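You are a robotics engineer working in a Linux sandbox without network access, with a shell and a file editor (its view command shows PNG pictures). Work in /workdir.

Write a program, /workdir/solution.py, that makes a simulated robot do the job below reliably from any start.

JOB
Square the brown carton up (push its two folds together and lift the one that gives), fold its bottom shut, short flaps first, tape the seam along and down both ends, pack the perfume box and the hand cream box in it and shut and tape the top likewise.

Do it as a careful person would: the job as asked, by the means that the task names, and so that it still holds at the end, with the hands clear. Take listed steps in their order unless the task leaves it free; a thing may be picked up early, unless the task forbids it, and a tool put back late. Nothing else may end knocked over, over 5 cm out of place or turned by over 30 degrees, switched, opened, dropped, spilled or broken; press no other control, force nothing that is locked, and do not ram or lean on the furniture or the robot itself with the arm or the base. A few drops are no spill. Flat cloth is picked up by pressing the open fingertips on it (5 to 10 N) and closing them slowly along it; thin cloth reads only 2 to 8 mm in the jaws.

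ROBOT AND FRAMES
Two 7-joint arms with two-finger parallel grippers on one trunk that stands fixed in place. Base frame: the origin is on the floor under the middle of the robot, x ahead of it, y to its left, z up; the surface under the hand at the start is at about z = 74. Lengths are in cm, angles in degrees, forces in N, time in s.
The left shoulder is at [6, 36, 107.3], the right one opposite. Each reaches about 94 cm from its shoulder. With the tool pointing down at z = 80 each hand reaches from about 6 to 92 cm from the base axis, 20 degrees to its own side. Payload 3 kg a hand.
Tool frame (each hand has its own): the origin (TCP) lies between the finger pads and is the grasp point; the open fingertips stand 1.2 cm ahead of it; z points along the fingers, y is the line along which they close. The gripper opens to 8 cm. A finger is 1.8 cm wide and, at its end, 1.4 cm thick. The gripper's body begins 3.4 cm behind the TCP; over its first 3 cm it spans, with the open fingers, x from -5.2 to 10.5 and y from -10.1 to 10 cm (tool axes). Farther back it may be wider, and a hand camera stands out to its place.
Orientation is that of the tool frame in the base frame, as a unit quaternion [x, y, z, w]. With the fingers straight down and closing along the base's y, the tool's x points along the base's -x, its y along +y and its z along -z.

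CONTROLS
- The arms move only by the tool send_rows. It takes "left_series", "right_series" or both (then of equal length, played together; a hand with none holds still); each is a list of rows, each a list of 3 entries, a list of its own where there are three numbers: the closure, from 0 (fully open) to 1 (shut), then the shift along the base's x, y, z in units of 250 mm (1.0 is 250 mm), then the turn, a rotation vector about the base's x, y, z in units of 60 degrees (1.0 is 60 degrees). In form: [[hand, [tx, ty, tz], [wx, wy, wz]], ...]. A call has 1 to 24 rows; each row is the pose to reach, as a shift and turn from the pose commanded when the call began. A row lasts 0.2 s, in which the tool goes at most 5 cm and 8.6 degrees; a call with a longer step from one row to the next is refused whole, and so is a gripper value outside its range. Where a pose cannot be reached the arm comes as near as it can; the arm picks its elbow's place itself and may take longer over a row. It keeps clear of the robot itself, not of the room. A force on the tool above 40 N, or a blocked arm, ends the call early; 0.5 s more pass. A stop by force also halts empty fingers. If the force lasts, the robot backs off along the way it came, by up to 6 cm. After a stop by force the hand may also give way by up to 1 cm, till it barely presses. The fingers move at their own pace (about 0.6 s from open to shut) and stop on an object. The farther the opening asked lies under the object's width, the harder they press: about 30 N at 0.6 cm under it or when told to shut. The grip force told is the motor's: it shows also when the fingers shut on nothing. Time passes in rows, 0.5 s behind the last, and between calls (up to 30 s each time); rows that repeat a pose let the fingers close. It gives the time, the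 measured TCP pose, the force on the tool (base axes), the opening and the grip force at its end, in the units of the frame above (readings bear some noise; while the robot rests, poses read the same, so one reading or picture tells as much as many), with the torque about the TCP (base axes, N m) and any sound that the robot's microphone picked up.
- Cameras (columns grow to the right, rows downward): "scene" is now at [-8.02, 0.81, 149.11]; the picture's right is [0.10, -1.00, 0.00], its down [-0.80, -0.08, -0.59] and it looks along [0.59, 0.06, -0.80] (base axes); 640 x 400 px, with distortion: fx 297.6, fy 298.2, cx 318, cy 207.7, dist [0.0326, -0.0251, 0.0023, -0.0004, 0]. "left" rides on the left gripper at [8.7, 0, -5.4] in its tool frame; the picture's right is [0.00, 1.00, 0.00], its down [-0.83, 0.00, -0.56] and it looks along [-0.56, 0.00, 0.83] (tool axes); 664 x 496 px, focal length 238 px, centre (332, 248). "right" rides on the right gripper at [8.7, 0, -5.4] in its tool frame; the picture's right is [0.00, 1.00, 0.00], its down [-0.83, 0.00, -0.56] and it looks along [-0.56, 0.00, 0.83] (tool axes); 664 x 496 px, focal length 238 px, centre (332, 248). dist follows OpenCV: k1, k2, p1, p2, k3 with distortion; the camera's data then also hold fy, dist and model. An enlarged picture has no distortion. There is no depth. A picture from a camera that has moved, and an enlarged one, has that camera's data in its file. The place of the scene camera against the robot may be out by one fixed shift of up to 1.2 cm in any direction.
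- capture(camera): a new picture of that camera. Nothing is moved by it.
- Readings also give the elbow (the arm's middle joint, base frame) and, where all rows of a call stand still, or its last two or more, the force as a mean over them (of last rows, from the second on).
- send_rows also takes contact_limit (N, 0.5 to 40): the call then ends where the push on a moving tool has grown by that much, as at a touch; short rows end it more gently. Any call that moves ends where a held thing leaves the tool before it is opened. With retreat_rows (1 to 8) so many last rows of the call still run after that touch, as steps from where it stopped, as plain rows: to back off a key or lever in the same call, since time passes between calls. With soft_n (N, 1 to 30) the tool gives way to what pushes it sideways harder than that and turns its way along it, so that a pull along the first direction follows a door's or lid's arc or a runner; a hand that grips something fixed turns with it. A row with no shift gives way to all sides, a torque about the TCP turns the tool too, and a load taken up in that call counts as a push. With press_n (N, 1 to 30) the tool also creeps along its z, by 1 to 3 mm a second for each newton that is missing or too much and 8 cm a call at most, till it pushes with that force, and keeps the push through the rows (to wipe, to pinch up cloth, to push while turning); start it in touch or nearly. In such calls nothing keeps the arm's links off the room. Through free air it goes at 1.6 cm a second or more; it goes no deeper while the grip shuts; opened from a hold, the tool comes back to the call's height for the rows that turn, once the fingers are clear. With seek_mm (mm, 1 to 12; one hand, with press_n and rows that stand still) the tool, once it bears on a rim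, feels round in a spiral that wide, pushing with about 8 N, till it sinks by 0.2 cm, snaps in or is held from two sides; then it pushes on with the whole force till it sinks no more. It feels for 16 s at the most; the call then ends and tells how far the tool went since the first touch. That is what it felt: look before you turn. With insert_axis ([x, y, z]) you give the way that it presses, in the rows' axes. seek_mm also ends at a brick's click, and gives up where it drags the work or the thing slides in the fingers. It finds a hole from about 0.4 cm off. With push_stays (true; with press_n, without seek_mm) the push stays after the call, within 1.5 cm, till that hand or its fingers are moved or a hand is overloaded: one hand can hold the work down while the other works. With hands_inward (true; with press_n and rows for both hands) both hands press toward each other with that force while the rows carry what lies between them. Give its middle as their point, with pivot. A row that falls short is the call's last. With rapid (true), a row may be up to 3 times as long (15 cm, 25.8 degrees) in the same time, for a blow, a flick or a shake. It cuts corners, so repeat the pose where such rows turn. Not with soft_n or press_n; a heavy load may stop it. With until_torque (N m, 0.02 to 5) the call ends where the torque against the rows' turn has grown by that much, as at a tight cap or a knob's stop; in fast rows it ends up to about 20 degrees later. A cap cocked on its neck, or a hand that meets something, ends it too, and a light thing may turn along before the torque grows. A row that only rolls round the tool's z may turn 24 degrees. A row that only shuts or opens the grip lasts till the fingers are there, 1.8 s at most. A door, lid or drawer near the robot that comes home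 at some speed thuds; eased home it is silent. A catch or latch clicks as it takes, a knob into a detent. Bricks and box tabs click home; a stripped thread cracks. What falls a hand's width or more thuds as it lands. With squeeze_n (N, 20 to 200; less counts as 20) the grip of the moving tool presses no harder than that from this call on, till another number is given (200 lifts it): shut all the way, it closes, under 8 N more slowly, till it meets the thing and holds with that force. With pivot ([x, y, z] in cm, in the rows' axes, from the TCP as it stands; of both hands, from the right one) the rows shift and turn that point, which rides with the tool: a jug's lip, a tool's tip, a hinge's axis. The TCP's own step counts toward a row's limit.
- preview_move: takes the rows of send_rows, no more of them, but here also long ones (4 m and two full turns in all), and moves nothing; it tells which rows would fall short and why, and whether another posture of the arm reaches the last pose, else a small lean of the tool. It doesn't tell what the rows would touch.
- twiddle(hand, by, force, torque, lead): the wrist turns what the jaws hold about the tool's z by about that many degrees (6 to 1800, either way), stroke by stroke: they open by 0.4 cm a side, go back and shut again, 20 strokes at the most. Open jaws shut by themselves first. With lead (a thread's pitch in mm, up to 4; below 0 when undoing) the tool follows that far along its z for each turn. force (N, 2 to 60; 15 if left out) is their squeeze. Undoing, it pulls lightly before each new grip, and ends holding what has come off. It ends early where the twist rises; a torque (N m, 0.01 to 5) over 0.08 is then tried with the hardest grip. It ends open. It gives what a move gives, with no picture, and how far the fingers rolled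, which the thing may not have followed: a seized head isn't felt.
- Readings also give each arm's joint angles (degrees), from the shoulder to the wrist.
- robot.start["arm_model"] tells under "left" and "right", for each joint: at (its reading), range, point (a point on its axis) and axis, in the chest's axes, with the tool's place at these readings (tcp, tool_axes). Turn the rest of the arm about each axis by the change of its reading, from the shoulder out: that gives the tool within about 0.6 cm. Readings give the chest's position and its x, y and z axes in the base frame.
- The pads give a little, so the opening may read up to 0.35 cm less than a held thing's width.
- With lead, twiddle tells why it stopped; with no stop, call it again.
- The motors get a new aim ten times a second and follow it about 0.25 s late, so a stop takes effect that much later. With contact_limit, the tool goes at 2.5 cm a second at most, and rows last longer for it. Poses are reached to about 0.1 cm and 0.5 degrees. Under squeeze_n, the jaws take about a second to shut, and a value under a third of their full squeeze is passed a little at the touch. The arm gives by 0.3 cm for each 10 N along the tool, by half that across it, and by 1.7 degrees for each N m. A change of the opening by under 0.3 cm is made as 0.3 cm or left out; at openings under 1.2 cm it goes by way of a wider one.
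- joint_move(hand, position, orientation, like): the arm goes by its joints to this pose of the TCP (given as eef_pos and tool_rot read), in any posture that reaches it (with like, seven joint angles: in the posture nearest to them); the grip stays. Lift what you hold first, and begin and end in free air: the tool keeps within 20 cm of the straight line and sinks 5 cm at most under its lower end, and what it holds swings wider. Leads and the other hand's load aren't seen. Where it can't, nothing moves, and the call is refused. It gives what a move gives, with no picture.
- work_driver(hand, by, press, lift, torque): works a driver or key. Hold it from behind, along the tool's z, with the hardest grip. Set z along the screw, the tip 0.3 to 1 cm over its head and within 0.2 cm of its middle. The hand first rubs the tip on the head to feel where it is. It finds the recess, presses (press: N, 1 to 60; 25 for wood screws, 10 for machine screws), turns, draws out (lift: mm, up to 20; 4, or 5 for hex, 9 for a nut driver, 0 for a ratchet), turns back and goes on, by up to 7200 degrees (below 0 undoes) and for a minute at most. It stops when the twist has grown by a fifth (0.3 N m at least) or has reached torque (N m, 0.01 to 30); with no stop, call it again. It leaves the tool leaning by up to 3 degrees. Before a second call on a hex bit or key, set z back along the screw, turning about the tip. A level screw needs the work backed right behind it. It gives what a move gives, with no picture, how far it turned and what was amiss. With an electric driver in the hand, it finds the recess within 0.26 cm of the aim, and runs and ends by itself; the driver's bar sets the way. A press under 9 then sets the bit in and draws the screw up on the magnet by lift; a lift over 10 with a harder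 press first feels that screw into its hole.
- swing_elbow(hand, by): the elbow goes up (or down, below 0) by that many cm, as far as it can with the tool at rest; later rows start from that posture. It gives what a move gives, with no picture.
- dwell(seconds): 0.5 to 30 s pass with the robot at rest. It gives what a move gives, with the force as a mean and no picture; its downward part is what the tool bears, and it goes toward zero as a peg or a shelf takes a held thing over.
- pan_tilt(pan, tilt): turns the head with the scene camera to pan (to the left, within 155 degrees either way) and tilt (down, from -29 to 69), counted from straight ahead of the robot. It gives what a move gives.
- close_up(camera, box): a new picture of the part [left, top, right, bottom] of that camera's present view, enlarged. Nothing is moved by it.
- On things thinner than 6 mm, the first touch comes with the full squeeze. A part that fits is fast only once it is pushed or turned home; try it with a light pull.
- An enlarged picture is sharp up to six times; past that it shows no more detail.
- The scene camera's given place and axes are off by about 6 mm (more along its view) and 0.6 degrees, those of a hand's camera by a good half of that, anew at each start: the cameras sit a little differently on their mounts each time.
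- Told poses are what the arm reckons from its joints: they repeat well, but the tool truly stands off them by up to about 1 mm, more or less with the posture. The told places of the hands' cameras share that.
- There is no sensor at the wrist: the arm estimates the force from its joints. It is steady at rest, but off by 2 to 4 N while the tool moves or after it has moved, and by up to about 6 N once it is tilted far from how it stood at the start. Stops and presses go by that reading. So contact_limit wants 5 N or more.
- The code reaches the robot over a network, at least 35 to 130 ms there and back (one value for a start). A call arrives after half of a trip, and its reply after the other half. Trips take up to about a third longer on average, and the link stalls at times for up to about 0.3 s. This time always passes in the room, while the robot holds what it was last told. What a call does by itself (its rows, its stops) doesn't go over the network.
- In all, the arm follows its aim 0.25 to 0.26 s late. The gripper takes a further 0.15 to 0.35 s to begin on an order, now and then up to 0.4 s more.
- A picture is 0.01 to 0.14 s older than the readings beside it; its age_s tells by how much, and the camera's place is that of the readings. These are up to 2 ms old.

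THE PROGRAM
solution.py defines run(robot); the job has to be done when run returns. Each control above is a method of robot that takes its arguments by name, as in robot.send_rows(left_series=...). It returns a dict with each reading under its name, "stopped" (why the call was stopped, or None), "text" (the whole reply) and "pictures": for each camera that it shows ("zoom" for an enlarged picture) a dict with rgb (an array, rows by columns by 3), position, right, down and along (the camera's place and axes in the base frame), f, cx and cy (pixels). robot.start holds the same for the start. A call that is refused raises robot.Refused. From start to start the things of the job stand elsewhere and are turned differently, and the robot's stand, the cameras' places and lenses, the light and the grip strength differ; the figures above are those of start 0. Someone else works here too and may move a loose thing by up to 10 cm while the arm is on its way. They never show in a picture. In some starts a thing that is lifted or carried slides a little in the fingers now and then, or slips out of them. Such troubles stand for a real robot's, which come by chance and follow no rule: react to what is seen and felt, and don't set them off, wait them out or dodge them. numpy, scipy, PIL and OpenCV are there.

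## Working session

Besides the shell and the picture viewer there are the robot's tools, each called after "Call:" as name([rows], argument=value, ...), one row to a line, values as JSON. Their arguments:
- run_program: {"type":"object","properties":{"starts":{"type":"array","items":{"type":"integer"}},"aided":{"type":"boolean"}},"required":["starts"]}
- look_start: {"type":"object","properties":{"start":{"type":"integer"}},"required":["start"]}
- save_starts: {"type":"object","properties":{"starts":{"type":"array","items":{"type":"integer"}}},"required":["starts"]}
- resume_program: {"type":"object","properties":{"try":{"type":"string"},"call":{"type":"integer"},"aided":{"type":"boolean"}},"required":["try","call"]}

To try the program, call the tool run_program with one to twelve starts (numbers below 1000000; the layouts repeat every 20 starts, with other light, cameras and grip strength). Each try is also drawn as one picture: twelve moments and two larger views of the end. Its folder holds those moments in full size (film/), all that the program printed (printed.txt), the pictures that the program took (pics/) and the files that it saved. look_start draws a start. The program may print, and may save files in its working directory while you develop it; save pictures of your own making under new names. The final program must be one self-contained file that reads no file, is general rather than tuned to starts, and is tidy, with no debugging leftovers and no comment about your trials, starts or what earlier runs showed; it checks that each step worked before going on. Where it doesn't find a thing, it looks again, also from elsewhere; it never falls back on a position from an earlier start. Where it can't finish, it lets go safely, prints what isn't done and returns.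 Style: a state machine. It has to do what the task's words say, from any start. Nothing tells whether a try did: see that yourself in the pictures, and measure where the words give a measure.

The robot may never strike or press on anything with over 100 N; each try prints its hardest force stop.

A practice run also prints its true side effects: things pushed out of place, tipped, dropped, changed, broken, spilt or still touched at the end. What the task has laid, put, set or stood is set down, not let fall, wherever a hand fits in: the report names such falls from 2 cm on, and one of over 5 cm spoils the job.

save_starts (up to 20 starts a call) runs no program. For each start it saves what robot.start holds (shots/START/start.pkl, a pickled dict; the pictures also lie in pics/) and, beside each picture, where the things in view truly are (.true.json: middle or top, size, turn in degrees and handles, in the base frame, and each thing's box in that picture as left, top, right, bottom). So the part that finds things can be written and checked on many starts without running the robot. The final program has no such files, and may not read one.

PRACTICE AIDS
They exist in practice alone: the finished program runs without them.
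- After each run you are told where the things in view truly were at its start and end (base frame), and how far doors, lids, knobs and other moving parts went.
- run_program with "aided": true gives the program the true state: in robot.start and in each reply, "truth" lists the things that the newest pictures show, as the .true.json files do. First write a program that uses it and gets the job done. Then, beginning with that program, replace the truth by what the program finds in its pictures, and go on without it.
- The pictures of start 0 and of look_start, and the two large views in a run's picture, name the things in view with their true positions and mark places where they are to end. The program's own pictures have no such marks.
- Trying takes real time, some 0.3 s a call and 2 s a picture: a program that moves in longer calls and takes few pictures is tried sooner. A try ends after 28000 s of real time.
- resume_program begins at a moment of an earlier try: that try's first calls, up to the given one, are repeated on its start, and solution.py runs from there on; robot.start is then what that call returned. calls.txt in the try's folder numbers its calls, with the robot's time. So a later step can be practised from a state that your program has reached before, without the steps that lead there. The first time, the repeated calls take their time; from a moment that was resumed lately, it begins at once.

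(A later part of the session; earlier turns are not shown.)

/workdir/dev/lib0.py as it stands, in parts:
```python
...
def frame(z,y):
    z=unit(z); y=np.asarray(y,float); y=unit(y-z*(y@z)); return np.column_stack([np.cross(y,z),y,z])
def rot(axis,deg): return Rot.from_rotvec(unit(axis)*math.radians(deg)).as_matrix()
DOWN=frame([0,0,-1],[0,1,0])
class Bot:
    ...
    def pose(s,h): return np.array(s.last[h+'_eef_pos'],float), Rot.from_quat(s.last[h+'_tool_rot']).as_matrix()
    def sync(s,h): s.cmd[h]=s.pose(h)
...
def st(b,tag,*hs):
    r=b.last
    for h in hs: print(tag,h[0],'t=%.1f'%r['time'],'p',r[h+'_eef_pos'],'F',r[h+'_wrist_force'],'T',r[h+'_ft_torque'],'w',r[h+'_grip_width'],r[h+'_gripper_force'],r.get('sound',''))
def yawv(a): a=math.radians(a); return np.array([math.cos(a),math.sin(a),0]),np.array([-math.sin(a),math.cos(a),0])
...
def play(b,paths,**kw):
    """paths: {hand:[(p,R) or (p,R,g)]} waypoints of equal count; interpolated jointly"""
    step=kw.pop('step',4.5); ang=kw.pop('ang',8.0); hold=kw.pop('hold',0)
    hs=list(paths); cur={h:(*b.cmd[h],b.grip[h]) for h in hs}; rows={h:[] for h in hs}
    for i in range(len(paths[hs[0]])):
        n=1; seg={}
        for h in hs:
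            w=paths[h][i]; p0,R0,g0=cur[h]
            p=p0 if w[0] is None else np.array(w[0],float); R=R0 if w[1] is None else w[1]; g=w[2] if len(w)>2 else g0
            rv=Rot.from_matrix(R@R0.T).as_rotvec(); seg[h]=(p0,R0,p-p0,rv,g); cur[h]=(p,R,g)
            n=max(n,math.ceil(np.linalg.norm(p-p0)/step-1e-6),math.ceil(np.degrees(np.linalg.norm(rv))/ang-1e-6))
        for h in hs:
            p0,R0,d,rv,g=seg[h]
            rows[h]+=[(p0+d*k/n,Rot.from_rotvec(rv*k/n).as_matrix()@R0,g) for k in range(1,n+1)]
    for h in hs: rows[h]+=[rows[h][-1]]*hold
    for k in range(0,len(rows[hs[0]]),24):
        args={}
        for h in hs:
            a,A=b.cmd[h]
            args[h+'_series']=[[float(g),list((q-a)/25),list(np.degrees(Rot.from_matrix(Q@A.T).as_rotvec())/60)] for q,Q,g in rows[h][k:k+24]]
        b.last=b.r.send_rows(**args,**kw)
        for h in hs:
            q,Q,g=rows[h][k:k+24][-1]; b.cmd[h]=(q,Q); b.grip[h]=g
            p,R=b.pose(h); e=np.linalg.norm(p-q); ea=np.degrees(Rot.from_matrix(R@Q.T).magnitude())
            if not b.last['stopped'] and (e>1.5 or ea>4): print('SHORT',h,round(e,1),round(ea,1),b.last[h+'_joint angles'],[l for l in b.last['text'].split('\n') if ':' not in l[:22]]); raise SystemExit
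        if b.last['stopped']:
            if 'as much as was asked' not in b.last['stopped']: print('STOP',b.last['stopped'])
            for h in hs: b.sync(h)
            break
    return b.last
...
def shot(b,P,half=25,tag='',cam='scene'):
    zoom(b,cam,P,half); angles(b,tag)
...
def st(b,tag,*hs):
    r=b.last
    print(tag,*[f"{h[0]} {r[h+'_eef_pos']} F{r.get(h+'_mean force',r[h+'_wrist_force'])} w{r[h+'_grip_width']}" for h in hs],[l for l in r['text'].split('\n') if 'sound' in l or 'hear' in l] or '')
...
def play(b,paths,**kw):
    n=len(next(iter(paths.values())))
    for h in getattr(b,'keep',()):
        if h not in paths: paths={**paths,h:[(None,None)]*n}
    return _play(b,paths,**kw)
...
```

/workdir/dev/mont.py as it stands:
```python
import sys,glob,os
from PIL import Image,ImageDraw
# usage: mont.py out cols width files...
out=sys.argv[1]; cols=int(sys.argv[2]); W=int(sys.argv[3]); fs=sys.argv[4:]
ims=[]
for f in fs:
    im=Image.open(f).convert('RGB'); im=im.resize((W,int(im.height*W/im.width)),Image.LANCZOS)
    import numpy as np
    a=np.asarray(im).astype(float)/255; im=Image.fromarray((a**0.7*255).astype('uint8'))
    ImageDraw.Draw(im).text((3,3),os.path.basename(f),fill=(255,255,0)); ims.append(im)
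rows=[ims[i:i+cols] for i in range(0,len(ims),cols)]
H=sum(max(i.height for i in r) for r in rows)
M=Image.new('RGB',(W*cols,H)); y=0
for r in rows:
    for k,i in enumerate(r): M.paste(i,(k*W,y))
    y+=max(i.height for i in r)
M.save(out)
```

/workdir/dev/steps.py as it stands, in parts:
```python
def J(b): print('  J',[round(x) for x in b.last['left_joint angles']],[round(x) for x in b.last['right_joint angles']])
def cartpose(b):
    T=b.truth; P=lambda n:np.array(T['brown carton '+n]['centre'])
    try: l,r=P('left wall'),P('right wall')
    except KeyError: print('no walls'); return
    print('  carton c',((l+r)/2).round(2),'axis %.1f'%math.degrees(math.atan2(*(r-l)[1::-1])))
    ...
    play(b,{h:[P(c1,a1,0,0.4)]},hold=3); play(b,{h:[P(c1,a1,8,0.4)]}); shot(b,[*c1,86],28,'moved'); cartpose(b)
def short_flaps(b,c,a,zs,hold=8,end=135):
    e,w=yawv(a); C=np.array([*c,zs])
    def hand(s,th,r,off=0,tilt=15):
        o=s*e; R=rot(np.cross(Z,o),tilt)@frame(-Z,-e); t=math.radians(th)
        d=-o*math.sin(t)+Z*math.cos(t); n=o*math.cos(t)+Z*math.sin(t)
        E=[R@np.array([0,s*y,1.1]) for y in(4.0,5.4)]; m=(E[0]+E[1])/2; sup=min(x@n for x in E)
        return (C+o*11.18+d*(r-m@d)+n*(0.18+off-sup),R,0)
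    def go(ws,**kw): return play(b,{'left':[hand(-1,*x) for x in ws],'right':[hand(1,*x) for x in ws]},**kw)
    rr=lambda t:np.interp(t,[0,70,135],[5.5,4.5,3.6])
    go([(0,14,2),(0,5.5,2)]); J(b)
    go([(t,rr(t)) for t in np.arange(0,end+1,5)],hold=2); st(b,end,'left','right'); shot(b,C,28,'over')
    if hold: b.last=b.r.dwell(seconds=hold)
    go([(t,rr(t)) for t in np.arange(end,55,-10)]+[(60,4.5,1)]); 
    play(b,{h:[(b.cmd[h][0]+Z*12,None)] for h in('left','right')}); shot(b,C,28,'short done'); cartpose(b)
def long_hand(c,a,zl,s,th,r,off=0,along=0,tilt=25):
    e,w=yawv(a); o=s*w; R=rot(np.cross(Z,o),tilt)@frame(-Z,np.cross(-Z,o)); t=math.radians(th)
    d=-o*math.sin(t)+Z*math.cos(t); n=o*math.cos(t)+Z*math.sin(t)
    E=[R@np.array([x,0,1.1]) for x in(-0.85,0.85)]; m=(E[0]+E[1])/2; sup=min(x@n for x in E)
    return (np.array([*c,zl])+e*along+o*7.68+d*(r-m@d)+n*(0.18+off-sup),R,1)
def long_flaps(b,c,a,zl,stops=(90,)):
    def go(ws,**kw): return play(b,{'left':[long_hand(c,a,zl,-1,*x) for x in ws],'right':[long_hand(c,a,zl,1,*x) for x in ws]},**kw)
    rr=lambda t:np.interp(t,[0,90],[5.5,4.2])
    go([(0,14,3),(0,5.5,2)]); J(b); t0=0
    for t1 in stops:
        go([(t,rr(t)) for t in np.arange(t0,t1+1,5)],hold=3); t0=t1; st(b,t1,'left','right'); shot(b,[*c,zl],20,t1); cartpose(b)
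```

Call:
resume_program(try="025_start3", call=33, aided=true)

```text
start 3: the program ran to its end; ended at 113 s after 19 calls; force stops 0; side effects: parcel back bottom is still touched; parcel front bottom is still touched; picture: runs/028_start3/film.png
truly, at the start (base frame, cm): brown carton middle [45.5, -8.5, 74.2], turned -90.0 degrees; perfume box middle [49.5, 28.8, 76.4], turned -154.0 degrees; brown carton inside top [41.2, -8.5, 81.8], turned -90.0 degrees; hand cream box middle [55.3, 18.2, 76.2], turned -149.0 degrees; brown carton back top flap middle [54.1, -23.5, 75.1], turned to 0.0 degrees (shut 90.0, open 0.0); wooden tray middle [52.4, 23.5, 74.6], turned -61.0 degrees; brown carton back wall middle [45.5, -23.5, 75.1], turned to 178.0 degrees (shut 90.0, open 0.0); brown carton front top flap middle [54.1, -8.5, 74.2], turned to 0.0 degrees (shut 90.0, open 0.0); brown carton left top flap middle [53.7, -5.0, 74.8], turned to 0.0 degrees (shut 90.0, open 0.0); brown carton left wall middle [45.5, -5.0, 74.8], turned to 2.0 degrees (shut 90.0, open 0.0); carton leaflet middle [85.5, -16.0, 87.3], turned -90.0 degrees; brown carton back bottom flap middle [36.8, -23.5, 75.1], turned to 0.0 degrees (shut 90.0, open 0.0); brown carton front bottom flap middle [36.8, -8.5, 74.2], turned to 0.0 degrees (shut 90.0, open 0.0); brown carton left bottom flap middle [37.2, -5.0, 74.8], turned to 0.0 degrees (shut 90.0, open 0.0); red tape gun middle [47.6, -47.0, 76.9], turned 0.0 degrees
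truly, at the end (base frame, cm): brown carton middle [43.2, -11.8, 86.4], turned -115.0 degrees; perfume box middle [49.5, 28.8, 76.4], turned -154.0 degrees; brown carton inside top [50.1, -15.1, 90.6], turned -115.0 degrees; hand cream box middle [55.3, 18.2, 76.2], turned -149.0 degrees; brown carton front bottom flap middle [43.7, -12.0, 95.0], turned to 8.0 degrees (shut 90.0, open 0.0); brown carton back bottom flap middle [56.6, -18.2, 95.0], turned to 8.0 degrees (shut 90.0, open 0.0); brown carton back wall middle [57.1, -18.4, 86.4], turned to 90.1 degrees (shut 90.0, open 0.0); brown carton right bottom flap middle [46.8, -22.0, 92.1], turned to 69.7 degrees (shut 90.0, open 0.0); brown carton left bottom flap middle [53.4, -8.2, 92.2], turned to 69.6 degrees (shut 90.0, open 0.0); brown carton right wall middle [45.3, -25.2, 86.4], turned to 89.9 degrees (shut 90.0, open 0.0); brown carton left wall middle [54.9, -5.0, 86.4], turned to 89.9 degrees (shut 90.0, open 0.0); brown carton front top flap middle [43.2, -11.8, 77.8], turned to -0.2 degrees (shut 90.0, open 0.0); brown carton back top flap middle [57.0, -18.4, 77.8], turned to 1.8 degrees (shut 90.0, open 0.0); brown carton right top flap middle [45.3, -25.2, 78.2], turned to 0.0 degrees (shut 90.0, open 0.0); brown carton left top flap middle [54.9, -5.0, 78.2], turned to 0.0 degrees (shut 90.0, open 0.0); carton leaflet middle [85.5, -16.0, 87.3], turned -90.0 degrees
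truly, parts that move: brown carton back top flap turns from 90 (shut) to 0 (open) degrees: 0 at the start, 0 to 1.8 on the way, 1.8 at the end; brown carton back wall turns from 90 (shut) to 0 (open) degrees: 178 at the start, 90.1 to 178 on the way, 90.1 at the end; brown carton front top flap turns from 90 (shut) to 0 (open) degrees: 0 at the start, -0.2 to 1 on the way, -0.2 at the end; brown carton left top flap turns from 90 (shut) to 0 (open) degrees: 0 at the start, 0 to 0 on the way, 0 at the end; brown carton left wall turns from 90 (shut) to 0 (open) degrees: 2 at the start, 2 to 89.9 on the way, 89.9 at the end; brown carton back bottom flap turns from 90 (shut) to 0 (open) degrees: 0 at the start, -2.4 to 8 on the way, 8 at the end; brown carton front bottom flap turns from 90 (shut) to 0 (open) degrees: 0 at the start, 0 to 8 on the way, 8 at the end; brown carton left bottom flap turns from 90 (shut) to 0 (open) degrees: 0 at the start, 0 to 130.5 on the way, 69.6 at the end
pinched r [54.69, -14.97, 96.98] F[-0.21, -0.16, 0.6] w0.33 
ANG lifted Kbf=-2 Kw=91 lw=89 rw=89 | [39.6, -14.8, 88.1] -90.0 87
  carton c [ 47.35 -14.95  88.5 ] axis -90.3
set r [56.9, -18.3, 97.01] F[0.56, -0.96, 0.51] w0.33 
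ANG moved Kw=91 lw=89 rw=89 | [43.1, -11.5, 86.4] -115.0 90
  carton c [ 50.   -14.95  86.4 ] axis -114.8
  J [-12, -18, 39, 129, 12, 65, 21] [8, 0, 11, 122, 0, 58, -46]
  J [-6, 24, 39, 111, 1, 49, 4] [-4, -26, 7, 164, 28, 38, 7]
135 l [55.3, -3.58, 88.77] F[-3.3, -3.52, 3.43] w8.0 r [44.57, -26.54, 88.87] F[2.03, 4.66, 5.08] w8.0 
ANG over Kw=91 lbf=130 lw=89 rbf=131 rw=89 | [43.1, -11.6, 86.4] -116.0 90
ANG short done Kw=91 ftf=1 lbf=69 lw=89 rbf=70 rw=89 | [43.1, -11.6, 86.4] -116.0 90
  carton c [ 50.05 -15.    86.4 ] axis -115.7
  J [3, 8, 51, 133, -45, 26, 65] [13, 20, -1, 104, 15, 77, -149]
SHORT right 1.5 1.8 [13.5, 15.0, 0.1, 110.7, 15.5, 73.3, -147.6] ["left joints allow a turn about the tool's z of: [280.0, -60.0]", "right joints allow a turn about the tool's z of: [270.0, -60.0]"]
```

```bash
cd /workdir; cat runs/028_start3/calls.txt | tail -21 | tr '\n' ';'; python3 - <<'E'
s=open('/workdir/dev/steps.py').read()
a=s.index('def short_flaps'); b=s.index('def long_hand')
s=s[:a]+'''def short_hand(c,a,zs,s,th,r=None,off=0,tilt=15):
    e,w=yawv(a); C=np.array([*c,zs])
    if r is None: r=np.interp(th,[0,70,135],[5.5,4.5,3.6])
    o=s*e; R=rot(np.cross(Z,o),tilt)@frame(-Z,-e); t=math.radians(th)
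    d=-o*math.sin(t)+Z*math.cos(t); n=o*math.cos(t)+Z*math.sin(t)
    E=[R@np.array([0,s*y,1.1]) for y in(4.0,5.4)]; m=(E[0]+E[1])/2; sup=min(x@n for x in E)
    return (C+o*11.18+d*(r-m@d)+n*(0.18+off-sup),R,0)
def short_flaps(b,c,a,zs,hold=8,end=135,up=True):
    C=np.array([*c,zs])
    def go(ws,**kw): return play(b,{'left':[short_hand(c,a,zs,-1,*x) for x in ws],'right':[short_hand(c,a,zs,1,*x) for x in ws]},**kw)
    go([(0,11,2),(0,5.5,2)]); J(b)
    go([(t,) for t in np.arange(0,end+1,5)],hold=2); st(b,end,'left','right'); shot(b,C,28,'over')
    if hold: b.last=b.r.dwell(seconds=hold)
    go([(t,) for t in np.arange(end,55,-10)]+[(60,4.5,1)]); 
    if up: play(b,{h:[(b.cmd[h][0]+Z*9,None)] for h in('left','right')})
    shot(b,C,28,'short done'); cartpose(b)
'''+s[b:]
open('/workdir/dev/steps.py','w').write(s)
E
cat dev/lib0.py dev/steps.py > solution.py; cat >> solution.py <<'E'
def run(robot):
    b=Bot(robot); c=(50,-15); a=245; zs=90.8; C=[*c,zs]
    def go(ws,**kw): return play(b,{'left':[short_hand(c,a,zs,-1,*x) for x in ws],'right':[short_hand(c,a,zs,1,*x) for x in ws]},**kw)
    go([(0,11,2),(0,5.5,2)])
    t0=0
    for t1 in(130,140,150,160):
        go([(t,) for t in np.arange(t0,t1+1,5)],hold=3); t0=t1; st(b,t1,'left','right'); shot(b,C,22,'%d t=%.0f'%(t1,b.last['time']))
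    go([(t,) for t in np.arange(160,55,-10)]+[(60,4.5,1)]); shot(b,C,22,'back')
    for k in range(2):
        go([(t,) for t in np.arange(70,141,10)]); b.last=robot.dwell(seconds=20); st(b,'held','left','right'); shot(b,C,22,'held')
        go([(t,) for t in np.arange(140,55,-10)]+[(60,4.5,1)]); shot(b,C,22,'back')
E
```

```text
32 73.8 s send_rows;33 73.9 s close_up;34 77.4 s send_rows;35 79.8 s send_rows;36 80.9 s send_rows;37 81.0 s capture;38 81.1 s close_up;39 85.3 s send_rows;40 87.3 s send_rows;41 88.3 s send_rows;42 88.4 s close_up;43 91.9 s send_rows;44 97.3 s send_rows;45 99.1 s send_rows;46 99.2 s close_up;47 101.7 s send_rows;48 103.0 s send_rows;49 103.1 s close_up;50 108.8 s send_rows;51 110.4 s send_rows;52 112.6 s send_rows;
```

Call:
resume_program(try="028_start3", call=42, aided=true)

```text
start 3: the program ran to its end; ended at 160 s after 23 calls; force stops 0; side effects: none; picture: runs/029_start3/film.png
truly, at the start (base frame, cm): brown carton middle [45.5, -8.5, 74.2], turned -90.0 degrees; perfume box middle [49.5, 28.8, 76.4], turned -154.0 degrees; brown carton inside top [41.2, -8.5, 81.8], turned -90.0 degrees; hand cream box middle [55.3, 18.2, 76.2], turned -149.0 degrees; brown carton back top flap middle [54.1, -23.5, 75.1], turned to 0.0 degrees (shut 90.0, open 0.0); wooden tray middle [52.4, 23.5, 74.6], turned -61.0 degrees; brown carton back wall middle [45.5, -23.5, 75.1], turned to 178.0 degrees (shut 90.0, open 0.0); brown carton front top flap middle [54.1, -8.5, 74.2], turned to 0.0 degrees (shut 90.0, open 0.0); brown carton left top flap middle [53.7, -5.0, 74.8], turned to 0.0 degrees (shut 90.0, open 0.0); brown carton left wall middle [45.5, -5.0, 74.8], turned to 2.0 degrees (shut 90.0, open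 0.0); carton leaflet middle [85.5, -16.0, 87.3], turned -90.0 degrees; brown carton back bottom flap middle [36.8, -23.5, 75.1], turned to 0.0 degrees (shut 90.0, open 0.0); brown carton front bottom flap middle [36.8, -8.5, 74.2], turned to 0.0 degrees (shut 90.0, open 0.0); brown carton left bottom flap middle [37.2, -5.0, 74.8], turned to 0.0 degrees (shut 90.0, open 0.0); red tape gun middle [47.6, -47.0, 76.9], turned 0.0 degrees
truly, at the end (base frame, cm): brown carton middle [43.1, -11.5, 86.4], turned -115.0 degrees; perfume box middle [49.5, 28.8, 76.4], turned -154.0 degrees; brown carton inside top [50.0, -14.8, 90.6], turned -115.0 degrees; hand cream box middle [55.3, 18.2, 76.2], turned -149.0 degrees; brown carton left bottom flap middle [53.1, -8.3, 91.0], turned to 87.8 degrees (shut 90.0, open 0.0); brown carton right bottom flap middle [46.8, -21.6, 90.9], turned to 88.8 degrees (shut 90.0, open 0.0); brown carton left wall middle [54.8, -4.8, 86.4], turned to 89.3 degrees (shut 90.0, open 0.0); brown carton right wall middle [45.2, -25.0, 86.4], turned to 89.3 degrees (shut 90.0, open 0.0); brown carton front bottom flap middle [43.1, -11.5, 95.0], turned to 0.0 degrees (shut 90.0, open 0.0); brown carton back bottom flap middle [56.9, -18.3, 95.0], turned to -0.0 degrees (shut 90.0, open 0.0); brown carton left top flap middle [54.8, -4.8, 78.2], turned to 0.0 degrees (shut 90.0, open 0.0); brown carton right top flap middle [45.2, -25.0, 78.2], turned to 0.0 degrees (shut 90.0, open 0.0); brown carton back wall middle [56.9, -18.3, 86.4], turned to 90.7 degrees (shut 90.0, open 0.0); brown carton front top flap middle [43.1, -11.6, 77.8], turned to 0.7 degrees (shut 90.0, open 0.0); brown carton back top flap middle [56.8, -18.3, 77.8], turned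 to 0.9 degrees (shut 90.0, open 0.0); red tape gun middle [47.6, -47.0, 76.9], turned 0.0 degrees
truly, parts that move: brown carton back top flap turns from 90 (shut) to 0 (open) degrees: 0 at the start, 0 to 1.1 on the way, 0.9 at the end; brown carton back wall turns from 90 (shut) to 0 (open) degrees: 178 at the start, 90.3 to 178 on the way, 90.7 at the end; brown carton front top flap turns from 90 (shut) to 0 (open) degrees: 0 at the start, 0 to 0.9 on the way, 0.7 at the end; brown carton left top flap turns from 90 (shut) to 0 (open) degrees: 0 at the start, 0 to 0 on the way, 0 at the end; brown carton left wall turns from 90 (shut) to 0 (open) degrees: 2 at the start, 2 to 89.7 on the way, 89.3 at the end; brown carton back bottom flap turns from 90 (shut) to 0 (open) degrees: 0 at the start, -2.4 to 0.1 on the way, -0 at the end; brown carton front bottom flap turns from 90 (shut) to 0 (open) degrees: 0 at the start, 0 to 0 on the way, 0 at the end; brown carton left bottom flap turns from 90 (shut) to 0 (open) degrees: 0 at the start, 0 to 154.9 on the way, 87.8 at the end
130 l [55.24, -3.74, 88.95] F[-3.54, -4.99, 3.24] w8.0 r [44.76, -26.25, 88.98] F[2.22, 4.75, 3.9] w8.0 
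ANG 130 t=99 Kw=91 lbf=126 lw=89 rbf=127 rw=89 | [43.1, -11.5, 86.4] -115.0 90
140 l [55.41, -3.38, 88.51] F[-2.72, -4.9, 1.02] w8.0 r [44.57, -26.6, 88.55] F[2.46, 3.25, 2.74] w8.0 
ANG 140 t=101 Kw=91 lbf=136 lw=89 rbf=137 rw=89 | [43.1, -11.5, 86.4] -115.0 90
150 l [55.66, -2.97, 88.09] F[-3.52, -3.13, 4.06] w8.0 r [44.43, -27.06, 88.14] F[-0.43, 1.61, 4.08] w7.98 
ANG 150 t=103 Ktf=1 Kw=91 lbf=145 lw=89 rbf=148 rw=89 | [43.2, -11.5, 86.4] -115.0 90
160 l [55.85, -2.53, 87.77] F[-2.47, -1.65, 4.5] w8.0 r [44.22, -27.43, 87.77] F[2.33, 2.54, 3.96] w8.0 
ANG 160 t=105 Ktf=1 Kw=91 lbf=155 lw=89 rbf=156 rw=89 | [43.1, -11.5, 86.4] -115.0 90
ANG back Kw=91 lbf=88 lw=89 rbf=89 rw=89 | [43.1, -11.6, 86.4] -115.0 90
held l [55.5, -3.18, 88.45] F[-2.81, -1.55, 2.67] w8.0 r [44.52, -26.77, 88.49] F[0.02, 1.27, 3.38] w7.98 
ANG held Kw=91 lbf=139 lw=89 rbf=139 rw=89 | [43.1, -11.6, 86.4] -115.0 90
ANG back Kw=91 lbf=88 lw=89 rbf=89 rw=89 | [43.1, -11.6, 86.4] -115.0 90
held l [55.5, -3.15, 88.41] F[-3.92, -1.72, 1.0] w8.0 r [44.55, -26.79, 88.48] F[0.49, 1.87, 2.11] w7.98 
ANG held Kw=91 lbf=140 lw=89 rbf=140 rw=89 | [43.1, -11.6, 86.4] -115.0 90
ANG back Kw=91 lbf=88 lw=89 rbf=89 rw=89 | [43.1, -11.5, 86.4] -115.0 90
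```

```bash
cd /workdir
tail -2 runs/029_start3/calls.txt; cat dev/lib0.py dev/steps.py > solution.py; cat >> solution.py <<'E'
def run(robot):
    b=Bot(robot); c=(50,-14.9); a=245
    play(b,{h:[(b.cmd[h][0]+Z*9,None)] for h in('left','right')})
    long_flaps(b,c,a,91.2,(20,45,70,90,100)); J(b)
    robot.capture(camera='scene')
E
```

```text
64 159.7 s send_rows
65 159.8 s close_up
```

Call:
resume_program(try="029_start3", call=65, aided=true)

```text
start 3: the program ran to its end; ended at 181 s after 15 calls; force stops 0; side effects: parcel back bottom is still touched; parcel front bottom is still touched; picture: runs/030_start3/film.png
truly, at the start (base frame, cm): brown carton middle [45.5, -8.5, 74.2], turned -90.0 degrees; perfume box middle [49.5, 28.8, 76.4], turned -154.0 degrees; brown carton inside top [41.2, -8.5, 81.8], turned -90.0 degrees; hand cream box middle [55.3, 18.2, 76.2], turned -149.0 degrees; brown carton back top flap middle [54.1, -23.5, 75.1], turned to 0.0 degrees (shut 90.0, open 0.0); wooden tray middle [52.4, 23.5, 74.6], turned -61.0 degrees; brown carton back wall middle [45.5, -23.5, 75.1], turned to 178.0 degrees (shut 90.0, open 0.0); brown carton front top flap middle [54.1, -8.5, 74.2], turned to 0.0 degrees (shut 90.0, open 0.0); brown carton left top flap middle [53.7, -5.0, 74.8], turned to 0.0 degrees (shut 90.0, open 0.0); brown carton left wall middle [45.5, -5.0, 74.8], turned to 2.0 degrees (shut 90.0, open 0.0); carton leaflet middle [85.5, -16.0, 87.3], turned -90.0 degrees; brown carton back bottom flap middle [36.8, -23.5, 75.1], turned to 0.0 degrees (shut 90.0, open 0.0); brown carton front bottom flap middle [36.8, -8.5, 74.2], turned to 0.0 degrees (shut 90.0, open 0.0); brown carton left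 bottom flap middle [37.2, -5.0, 74.8], turned to 0.0 degrees (shut 90.0, open 0.0); red tape gun middle [47.6, -47.0, 76.9], turned 0.0 degrees
truly, at the end (base frame, cm): brown carton middle [43.1, -11.6, 86.4], turned -115.0 degrees; perfume box middle [49.5, 28.8, 76.4], turned -154.0 degrees; brown carton inside top [50.0, -14.9, 90.6], turned -115.0 degrees; hand cream box middle [55.3, 18.2, 76.2], turned -149.0 degrees; brown carton front bottom flap middle [46.6, -13.2, 91.2], turned to 90.3 degrees (shut 90.0, open 0.0); brown carton back bottom flap middle [53.5, -16.7, 91.2], turned to 90.3 degrees (shut 90.0, open 0.0); brown carton back wall middle [56.9, -18.3, 86.4], turned to 90.7 degrees (shut 90.0, open 0.0); brown carton left bottom flap middle [53.2, -8.3, 90.8], turned to 90.1 degrees (shut 90.0, open 0.0); brown carton right bottom flap middle [46.9, -21.6, 90.8], turned to 90.1 degrees (shut 90.0, open 0.0); brown carton left wall middle [54.8, -4.8, 86.4], turned to 89.3 degrees (shut 90.0, open 0.0); brown carton right wall middle [45.2, -25.0, 86.4], turned to 89.3 degrees (shut 90.0, open 0.0); brown carton back top flap middle [56.9, -18.3, 77.8], turned to 1.3 degrees (shut 90.0, open 0.0); brown carton front top flap middle [43.1, -11.6, 77.8], turned to 0.4 degrees (shut 90.0, open 0.0); brown carton left top flap middle [54.8, -4.8, 78.2], turned to 0.0 degrees (shut 90.0, open 0.0); brown carton right top flap middle [45.2, -25.0, 78.2], turned to 0.0 degrees (shut 90.0, open 0.0); carton leaflet middle [85.5, -16.0, 87.3], turned -90.0 degrees
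truly, parts that move: brown carton back top flap turns from 90 (shut) to 0 (open) degrees: 0 at the start, 0 to 1.3 on the way, 1.3 at the end; brown carton back wall turns from 90 (shut) to 0 (open) degrees: 178 at the start, 90.7 to 178 on the way, 90.7 at the end; brown carton front top flap turns from 90 (shut) to 0 (open) degrees: 0 at the start, 0 to 0.9 on the way, 0.4 at the end; brown carton left top flap turns from 90 (shut) to 0 (open) degrees: 0 at the start, 0 to 0 on the way, 0 at the end; brown carton left wall turns from 90 (shut) to 0 (open) degrees: 2 at the start, 2 to 89.3 on the way, 89.3 at the end; brown carton back bottom flap turns from 90 (shut) to 0 (open) degrees: 0 at the start, 0 to 90.3 on the way, 90.3 at the end; brown carton front bottom flap turns from 90 (shut) to 0 (open) degrees: 0 at the start, 0 to 90.3 on the way, 90.3 at the end; brown carton left bottom flap turns from 90 (shut) to 0 (open) degrees: 0 at the start, 0 to 154.9 on the way, 90.1 at the end
  J [3, 8, 50, 133, -44, 26, 64] [12, 20, 0, 104, 15, 77, -149]
20 l [43.36, -11.94, 97.47] F[-7.61, 3.67, 3.44] w0.0 r [56.62, -18.06, 97.65] F[8.26, -1.95, 3.74] w0.0 
ANG 20 Kbf=18 Kw=91 fbf=19 lbf=88 lw=89 rbf=89 rw=89 | [43.1, -11.5, 86.4] -115.0 90
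  carton c [ 50.  -14.9  86.4] axis -115.4
45 l [45.33, -12.91, 96.28] F[-4.99, 1.24, 6.26] w0.0 r [54.66, -17.13, 96.36] F[2.99, -2.46, 6.25] w0.0 
ANG 45 Kbf=43 Ktf=1 Kw=91 fbf=44 lbf=88 lw=89 rbf=89 rw=89 | [43.1, -11.6, 86.4] -115.0 90
  carton c [ 50.  -14.9  86.4] axis -115.4
70 l [46.41, -13.39, 94.51] F[0.18, -0.41, 9.23] w0.0 r [53.62, -16.54, 94.44] F[0.04, 0.34, 10.14] w0.0 
ANG 70 Kbf=66 Ktf=1 Kw=91 fbf=65 lbf=88 lw=89 rbf=89 rw=89 | [43.1, -11.6, 86.4] -115.0 90
  carton c [ 50.  -14.9  86.4] axis -115.4
90 l [46.53, -13.39, 93.27] F[1.46, -3.62, 8.25] w0.0 r [53.45, -16.39, 93.14] F[-2.2, 2.05, 10.26] w0.0 
ANG 90 Kbf=86 Kw=91 fbf=84 lbf=89 lw=89 rbf=90 rw=89 | [43.1, -11.5, 86.4] -115.0 90
  carton c [ 50.  -14.9  86.4] axis -115.4
100 l [46.62, -13.46, 92.83] F[0.53, -0.99, 11.88] w0.0 r [53.48, -16.4, 92.83] F[-2.04, 2.04, 16.45] w0.0 
ANG 100 Kbf=90 Ktf=1 Kw=91 fbf=90 lbf=90 lw=89 rbf=90 rw=89 | [43.1, -11.6, 86.4] -115.0 90
  carton c [ 50.  -14.9  86.4] axis -115.4
  J [10, 26, 41, 118, -61, 29, 72] [15, 15, 2, 119, 18, 66, -148]
```

```bash
cd /workdir; python3 dev/mont.py dev/a.png 2 620 $(ls runs/030_start3/pics/*zoom.png | sed -n '2p;5p') runs/030_start3/film/11_*.png $(ls runs/030_start3/pics/*scene.png | tail -1)
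```

```text
(no output)
```

View /workdir/dev/a.png

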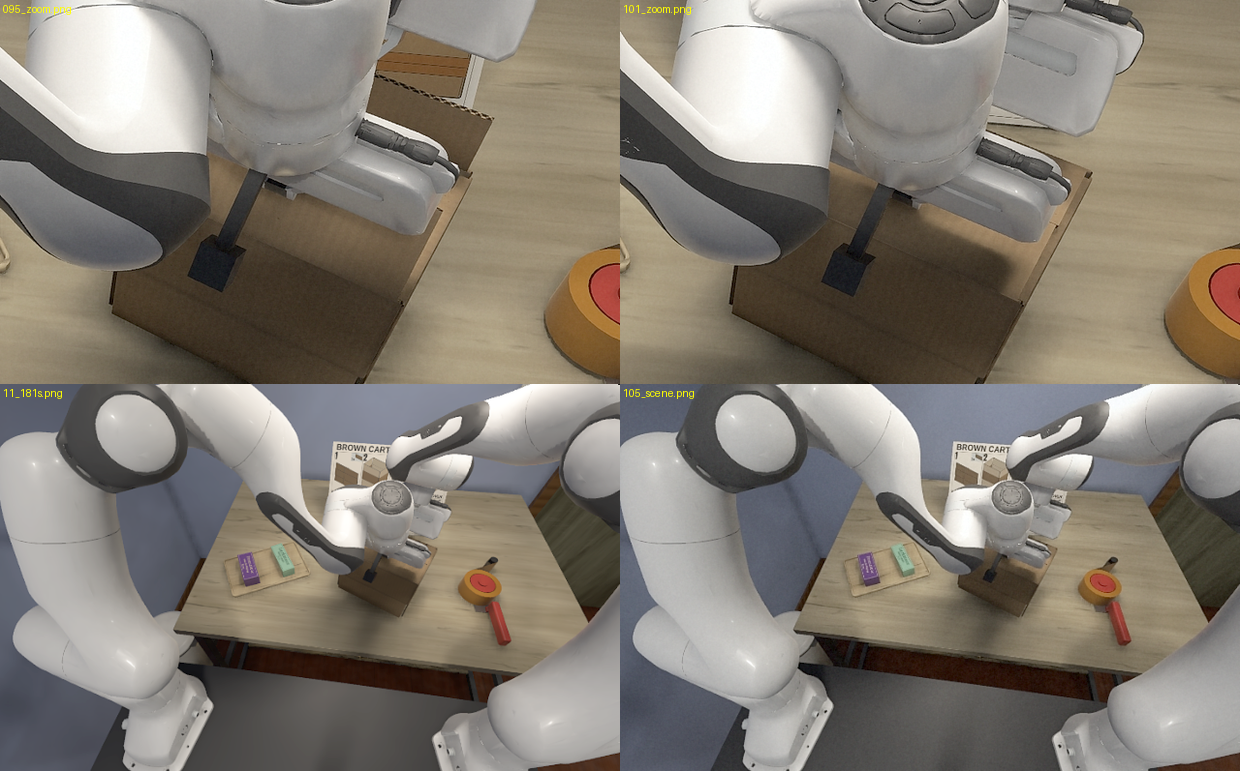

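```bash
cd /workdir
cat >> dev/steps.py <<'E'
def tips(g):
    o=4*(1-g); return [np.array([x,s*y,1.1]) for x in(-.85,.85) for s in(-1,1) for y in(o,o+1.4)]
def holder(c,a,top,yaw,tilt,lean,g,along,across,depth):
    """left hand; pivot = centre of the +y fingertip"""
    e,w=yawv(a); R=rot(e,tilt)@rot(w,lean)@rot(Z,yaw)@frame(-Z,-e)
    m=R@np.array([0,4*(1-g)+0.7,1.1]); low=min((R@x)[2] for x in tips(g))
    p=np.array([*c,0])+e*along+w*across-m; p[2]=top-depth-low
    return (p,R,g)
def hand_over(b,c,a,zl):
    top=zl+0.18
    play(b,{'left':[holder(c,a,top,0,25,0,1,7.5,-3,0.55)],'right':[long_hand(c,a,zl,1,90,4.2,-0.65,-8.5)]},step=1.5); st(b,'slid','left','right')
    b.keep=['right']
    play(b,{'left':[holder(c,a,top,90*f,25-13*f,15*f,1,7.5,-3+0.7*f,0.55) for f in np.linspace(0,1,13)]}); 
    play(b,{'left':[holder(c,a,top,90,12,15,0.6,7.5,-2.3,0.55)]},hold=3); st(b,'opened','left','right'); shot(b,[*c,zl],20,'opened')
    play(b,{'left':[holder(c,a,top,90,0,15,0.6,7.5,-2.3,0.7)]},ang=4,hold=2); st(b,'straddle','left','right'); J(b)
    b.keep=['left']; b.go('right',b.cmd['right'][0]+Z*6+yawv(a)[1]*6); b.keep=[]
    b.sync('left'); b.go('left',hold=5,press_n=20,push_stays=True); st(b,'held','left'); shot(b,[*c,zl],20,'held'); cartpose(b)
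ROL=np.array([14.15,-5.05,0]); GP=np.array([-6,-1.6,0]); GR=frame(-Z,Y)
def gunR(t,a):
    c,s=math.cos(math.radians(a)),math.sin(math.radians(a)); gx=c*t-s*Z; gy=-s*t-c*Z; return np.column_stack([gx,gy,np.cross(gx,gy)])
def gun_at(c,a,along,z,ang,across=0):
    t,w=yawv(a); G=gunR(t,ang); return (np.array([*c,z])+t*along+w*across+G@(GP-ROL),G@GR)
def fetch_gun(b,gc,gyaw,c,a,top):
    t,w=yawv(a); G=rot(Z,gyaw); p=np.array([*gc,76.9])+G@GP; R=G@GR
    play(b,{'right':[(b.cmd['right'][0]+t*22+Z*4,None,0.3)]}); play(b,{'right':[(p+Z*25,rot(Z,90)@R,0.3),(p+Z*14,R,0.3),(p+Z*3,R,0.3),(p,R,0.3)]}); play(b,{'right':[(p,R,1)]},hold=5); st(b,'gun','right','left')
    flat=frame(-Z,-t); C=np.array([*c,0])
    play(b,{'right':[(p+Z*15,R),(C+w*8+t*26+Z*(top+30),flat),(C+w*8+t*8+Z*(top+37),flat),(C+w*6-t*12+Z*(top+37),flat)]}); J(b)
    q,Q=gun_at(c,a,-17,top+1,95)
    play(b,{'right':[(q,Q),gun_at(c,a,-15,top-4.5,95)]}); J(b); st(b,'ready','right','left')
E
cat dev/lib0.py dev/steps.py > solution.py; cat >> solution.py <<'E'
def run(robot):
    b=Bot(robot); c=(50,-14.9); a=245; top=91.4
    b.cmd['left']=b.pose('left'); 
    hand_over(b,c,a,91.2)
    fetch_gun(b,(47.6,-47),0,c,a,top)
    robot.capture(camera='right'); robot.capture(camera='left'); robot.capture(camera='scene')
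E
```

```text
(no output)
```

Call:
resume_program(try="030_start3", call=80, aided=true)

```text
start 3: the program ran to its end; ended at 210 s after 17 calls; force stops 4, the hardest at 57 N; side effects: parcel front bottom is still touched; parcel back bottom is still touched; picture: runs/031_start3/film.png
truly, at the start (base frame, cm): brown carton middle [45.5, -8.5, 74.2], turned -90.0 degrees; perfume box middle [49.5, 28.8, 76.4], turned -154.0 degrees; brown carton inside top [41.2, -8.5, 81.8], turned -90.0 degrees; hand cream box middle [55.3, 18.2, 76.2], turned -149.0 degrees; brown carton back top flap middle [54.1, -23.5, 75.1], turned to 0.0 degrees (shut 90.0, open 0.0); wooden tray middle [52.4, 23.5, 74.6], turned -61.0 degrees; brown carton back wall middle [45.5, -23.5, 75.1], turned to 178.0 degrees (shut 90.0, open 0.0); brown carton front top flap middle [54.1, -8.5, 74.2], turned to 0.0 degrees (shut 90.0, open 0.0); brown carton left top flap middle [53.7, -5.0, 74.8], turned to 0.0 degrees (shut 90.0, open 0.0); brown carton left wall middle [45.5, -5.0, 74.8], turned to 2.0 degrees (shut 90.0, open 0.0); carton leaflet middle [85.5, -16.0, 87.3], turned -90.0 degrees; brown carton back bottom flap middle [36.8, -23.5, 75.1], turned to 0.0 degrees (shut 90.0, open 0.0); brown carton front bottom flap middle [36.8, -8.5, 74.2], turned to 0.0 degrees (shut 90.0, open 0.0); brown carton left bottom flap middle [37.2, -5.0, 74.8], turned to 0.0 degrees (shut 90.0, open 0.0); red tape gun middle [47.6, -47.0, 76.9], turned 0.0 degrees
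truly, at the end (base frame, cm): brown carton middle [39.4, -19.6, 86.4], turned -97.0 degrees; perfume box middle [49.5, 28.8, 76.4], turned -154.0 degrees; brown carton inside top [47.0, -20.5, 90.6], turned -97.0 degrees; hand cream box middle [55.3, 18.2, 76.2], turned -149.0 degrees; brown carton right bottom flap middle [46.2, -28.1, 90.9], turned to 89.4 degrees (shut 90.0, open 0.0); brown carton front bottom flap middle [43.1, -20.0, 91.4], turned to 86.7 degrees (shut 90.0, open 0.0); brown carton right wall middle [45.6, -31.9, 86.4], turned to 87.5 degrees (shut 90.0, open 0.0); brown carton back bottom flap middle [51.6, -21.6, 93.7], turned to 49.7 degrees (shut 90.0, open 0.0); brown carton left bottom flap middle [47.7, -13.4, 90.8], turned to 89.6 degrees (shut 90.0, open 0.0); brown carton back wall middle [54.5, -22.0, 86.4], turned to 92.5 degrees (shut 90.0, open 0.0); brown carton right top flap middle [45.6, -31.9, 78.2], turned to -0.0 degrees (shut 90.0, open 0.0); brown carton front top flap middle [39.4, -19.6, 77.8], turned to 1.1 degrees (shut 90.0, open 0.0); brown carton left wall middle [48.3, -9.7, 86.4], turned to 87.5 degrees (shut 90.0, open 0.0); brown carton left top flap middle [48.3, -9.7, 78.2], turned to 0.0 degrees (shut 90.0, open 0.0); red tape gun middle [47.6, -47.0, 76.9], turned 0.0 degrees; carton leaflet middle [85.5, -16.0, 87.3], turned -90.0 degrees
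truly, parts that move: brown carton back top flap turns from 90 (shut) to 0 (open) degrees: 0 at the start, 0 to 0 on the way, 0 at the end; brown carton back wall turns from 90 (shut) to 0 (open) degrees: 178 at the start, 87.6 to 178 on the way, 92.5 at the end; brown carton front top flap turns from 90 (shut) to 0 (open) degrees: 0 at the start, -1.9 to 3.3 on the way, 1.1 at the end; brown carton left top flap turns from 90 (shut) to 0 (open) degrees: 0 at the start, 0 to 0 on the way, 0 at the end; brown carton left wall turns from 90 (shut) to 0 (open) degrees: 2 at the start, 2 to 92.4 on the way, 87.5 at the end; brown carton back bottom flap turns from 90 (shut) to 0 (open) degrees: 0 at the start, 0 to 90.3 on the way, 49.7 at the end; brown carton front bottom flap turns from 90 (shut) to 0 (open) degrees: 0 at the start, 0 to 90.3 on the way, 86.7 at the end; brown carton left bottom flap turns from 90 (shut) to 0 (open) degrees: 0 at the start, 0 to 90.1 on the way, 89.6 at the end
STOP stopped in row 6 (right hand): the force on the tool passed its limit at 43 N (the readings are from after the stop); the commanded pose is now the measured one
slid l [45.4, -17.74, 93.25] F[-1.6, -4.5, 4.8] w0.0 r [55.83, -12.48, 93.08] F[0.1, -0.5, 7.5] w0.87 
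opened l [46.72, -21.81, 93.15] F[1.37, -3.79, 15.02] w3.09 r [55.62, -12.45, 93.17] F[-3.14, -2.32, 9.91] w0.05 
ANG opened Kbf=79 Kw=89 fbf=90 lbf=90 lw=91 rbf=90 rw=91 | [42.1, -17.0, 86.4] -87.0 90
straddle l [47.0, -21.99, 92.77] F[2.29, -0.61, 17.97] w3.15 r [55.65, -12.44, 93.18] F[-2.93, -1.98, 9.68] w0.04 
  J [86, 50, -42, 76, 20, 71, 112] [16, 20, 4, 111, 17, 68, -143]
held l [46.89, -21.98, 92.75] F[-0.6, 2.33, 20.74] w3.15 
ANG held Kbf=55 Kw=89 fbf=90 ftf=2 lbf=90 lw=91 rbf=90 rw=91 | [41.9, -17.0, 86.4] -87.0 90
  carton c [ 49.6  -16.35  86.4 ] axis -86.4
STOP stopped in row 5 (left hand): the force on the tool passed its limit at 57 N (the readings are from after the stop) (hand on the other arm); the commanded pose is now the measured one
STOP stopped in row 3 (right hand): the force on the tool passed its limit at 56 N (the readings are from after the stop) (hand on the other arm); the commanded pose is now the measured one
STOP stopped in row 4 (right hand): the force on the tool passed its limit at 48 N (the readings are from after the stop) (hand on the other arm); the commanded pose is now the measured one
gun r [53.0, -31.27, 99.28] F[2.2, -1.5, 1.5] w0.0 l [42.73, -25.57, 92.93] F[-1.9, 0.1, 3.5] w3.2 
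  J [92, 52, -42, 74, 13, 70, 107] [-108, -28, 113, 64, 26, 104, 40]
STOP stopped in row 3 (left hand): the arm was blocked (hand on something outside); the commanded pose is now the measured one
  J [92, 52, -42, 74, 13, 70, 107] [-122, -28, 131, 58, 28, 110, 43]
ready r [60.4, -5.73, 126.87] F[-0.1, -0.4, -0.4] w0.0 l [42.87, -25.62, 93.13] F[-0.8, -1.0, 1.2] w3.21
```

```bash
cd /workdir
python3 - <<'E'
s=open('/workdir/dev/steps.py').read()
a=s.index('def long_flaps'); b=s.index('ROL=')
s=s[:a]+'''def vert(cam): return rot(Z,cam-180)@DOWN
def long_flaps(b,c,a,zl):
    e,w=yawv(a); al=-5.5
    def go(ws,**kw): return play(b,{'left':[long_hand(c,a,zl,-1,*x,al) for x in ws],'right':[long_hand(c,a,zl,1,*x,al) for x in ws]},**kw)
    rr=lambda t:np.interp(t,[0,90],[5.5,4.4]); C=np.array([*c,zl])
    play(b,{'left':[(C-e*12-w*8+Z*12,vert(a-90),1)],'right':[(C+e*12+w*8+Z*12,vert(a),1)]})
    go([(0,12,3),(0,5.5,2)]); J(b)
    go([(t,rr(t),-0.65*t/90) for t in np.arange(0,91,6)],hold=8); st(b,'shut','left','right'); shot(b,[*c,zl],20,'shut'); cartpose(b)
def tips(g):
    o=4*(1-g); return [np.array([x,s*y,1.1]) for x in(-.85,.85) for s in(-1,1) for y in(o,o+1.4)]
def holder(c,a,zl,th,depth,along=8.5,lean=15,g=0.6):
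    """left hand, fingers across the seam; the outer finger follows the near flap's arc"""
    e,w=yawv(a); R=rot(w,lean)@vert(a-180); t=math.radians(th)
    d=w*math.sin(t)+Z*math.cos(t); n=-w*math.cos(t)+Z*math.sin(t)
    E=[R@x for x in tips(g) if x[1]<0]; m=np.mean(E,0); sup=min(x@n for x in E)
    return (np.array([*c,zl])+e*(along-m@e)-w*7.68+d*(5.4-m@d)+n*(0.18-depth-sup),R,g)
def hand_over(b,c,a,zl):
    e,w=yawv(a); b.keep=['right']
    play(b,{'left':[long_hand(c,a,zl,-1,t,4.4,0,-5.5) for t in(70,50,30)]+[long_hand(c,a,zl,-1,25,6,2,3)]})
    p,R,g=holder(c,a,zl,30,-2)
    play(b,{'left':[(p-w*2+Z*2,R,g),(p,R,g)]+[holder(c,a,zl,t,0.8*(t-30)/60) for t in range(30,91,10)]},hold=3); st(b,'straddle','left','right'); J(b); shot(b,[*c,zl],20,'straddle')
    b.keep=['left']; b.go('right',b.cmd['right'][0]+Z*4+w*5); b.keep=[]
    b.sync('left'); b.go('left',hold=5,press_n=20,push_stays=True); st(b,'held','left'); shot(b,[*c,zl],20,'held'); cartpose(b)
'''+s[b:]
s=s.replace("""    play(b,{'right':[(b.cmd['right'][0]+t*22+Z*4,None,0.3)]}); play(b,{'right':[(p+Z*25,rot(Z,90)@R,0.3),""","""    C=np.array([*c,top]); play(b,{'right':[(C+w*15-t*5+Z*14,vert(a+90),0.3),(C+w*17+t*15+Z*14,vert(a+90),0.3)]}); J(b); play(b,{'right':[(p+Z*25,rot(Z,60)@R,0.3),""")
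open('/workdir/dev/steps.py','w').write(s)
s=open('/workdir/dev/lib0.py').read()
s=s.replace("print('STOP',b.last['stopped'])\n            for h in hs","print('STOP',b.last['stopped']); raise SystemExit\n            for h in hs")
open('/workdir/dev/lib0.py','w').write(s)
E
cat dev/lib0.py dev/steps.py > solution.py; cat >> solution.py <<'E'
def run(robot):
    b=Bot(robot); c=(50,-14.9); a=245; top=91.4
    play(b,{h:[(b.cmd[h][0]+Z*9,None)] for h in('left','right')})
    long_flaps(b,c,a,91.2)
    hand_over(b,c,a,91.2)
    fetch_gun(b,(47.6,-47),0,c,a,top)
    robot.capture(camera='right'); robot.capture(camera='left'); robot.capture(camera='scene')
E
```

```text
(no output)
```

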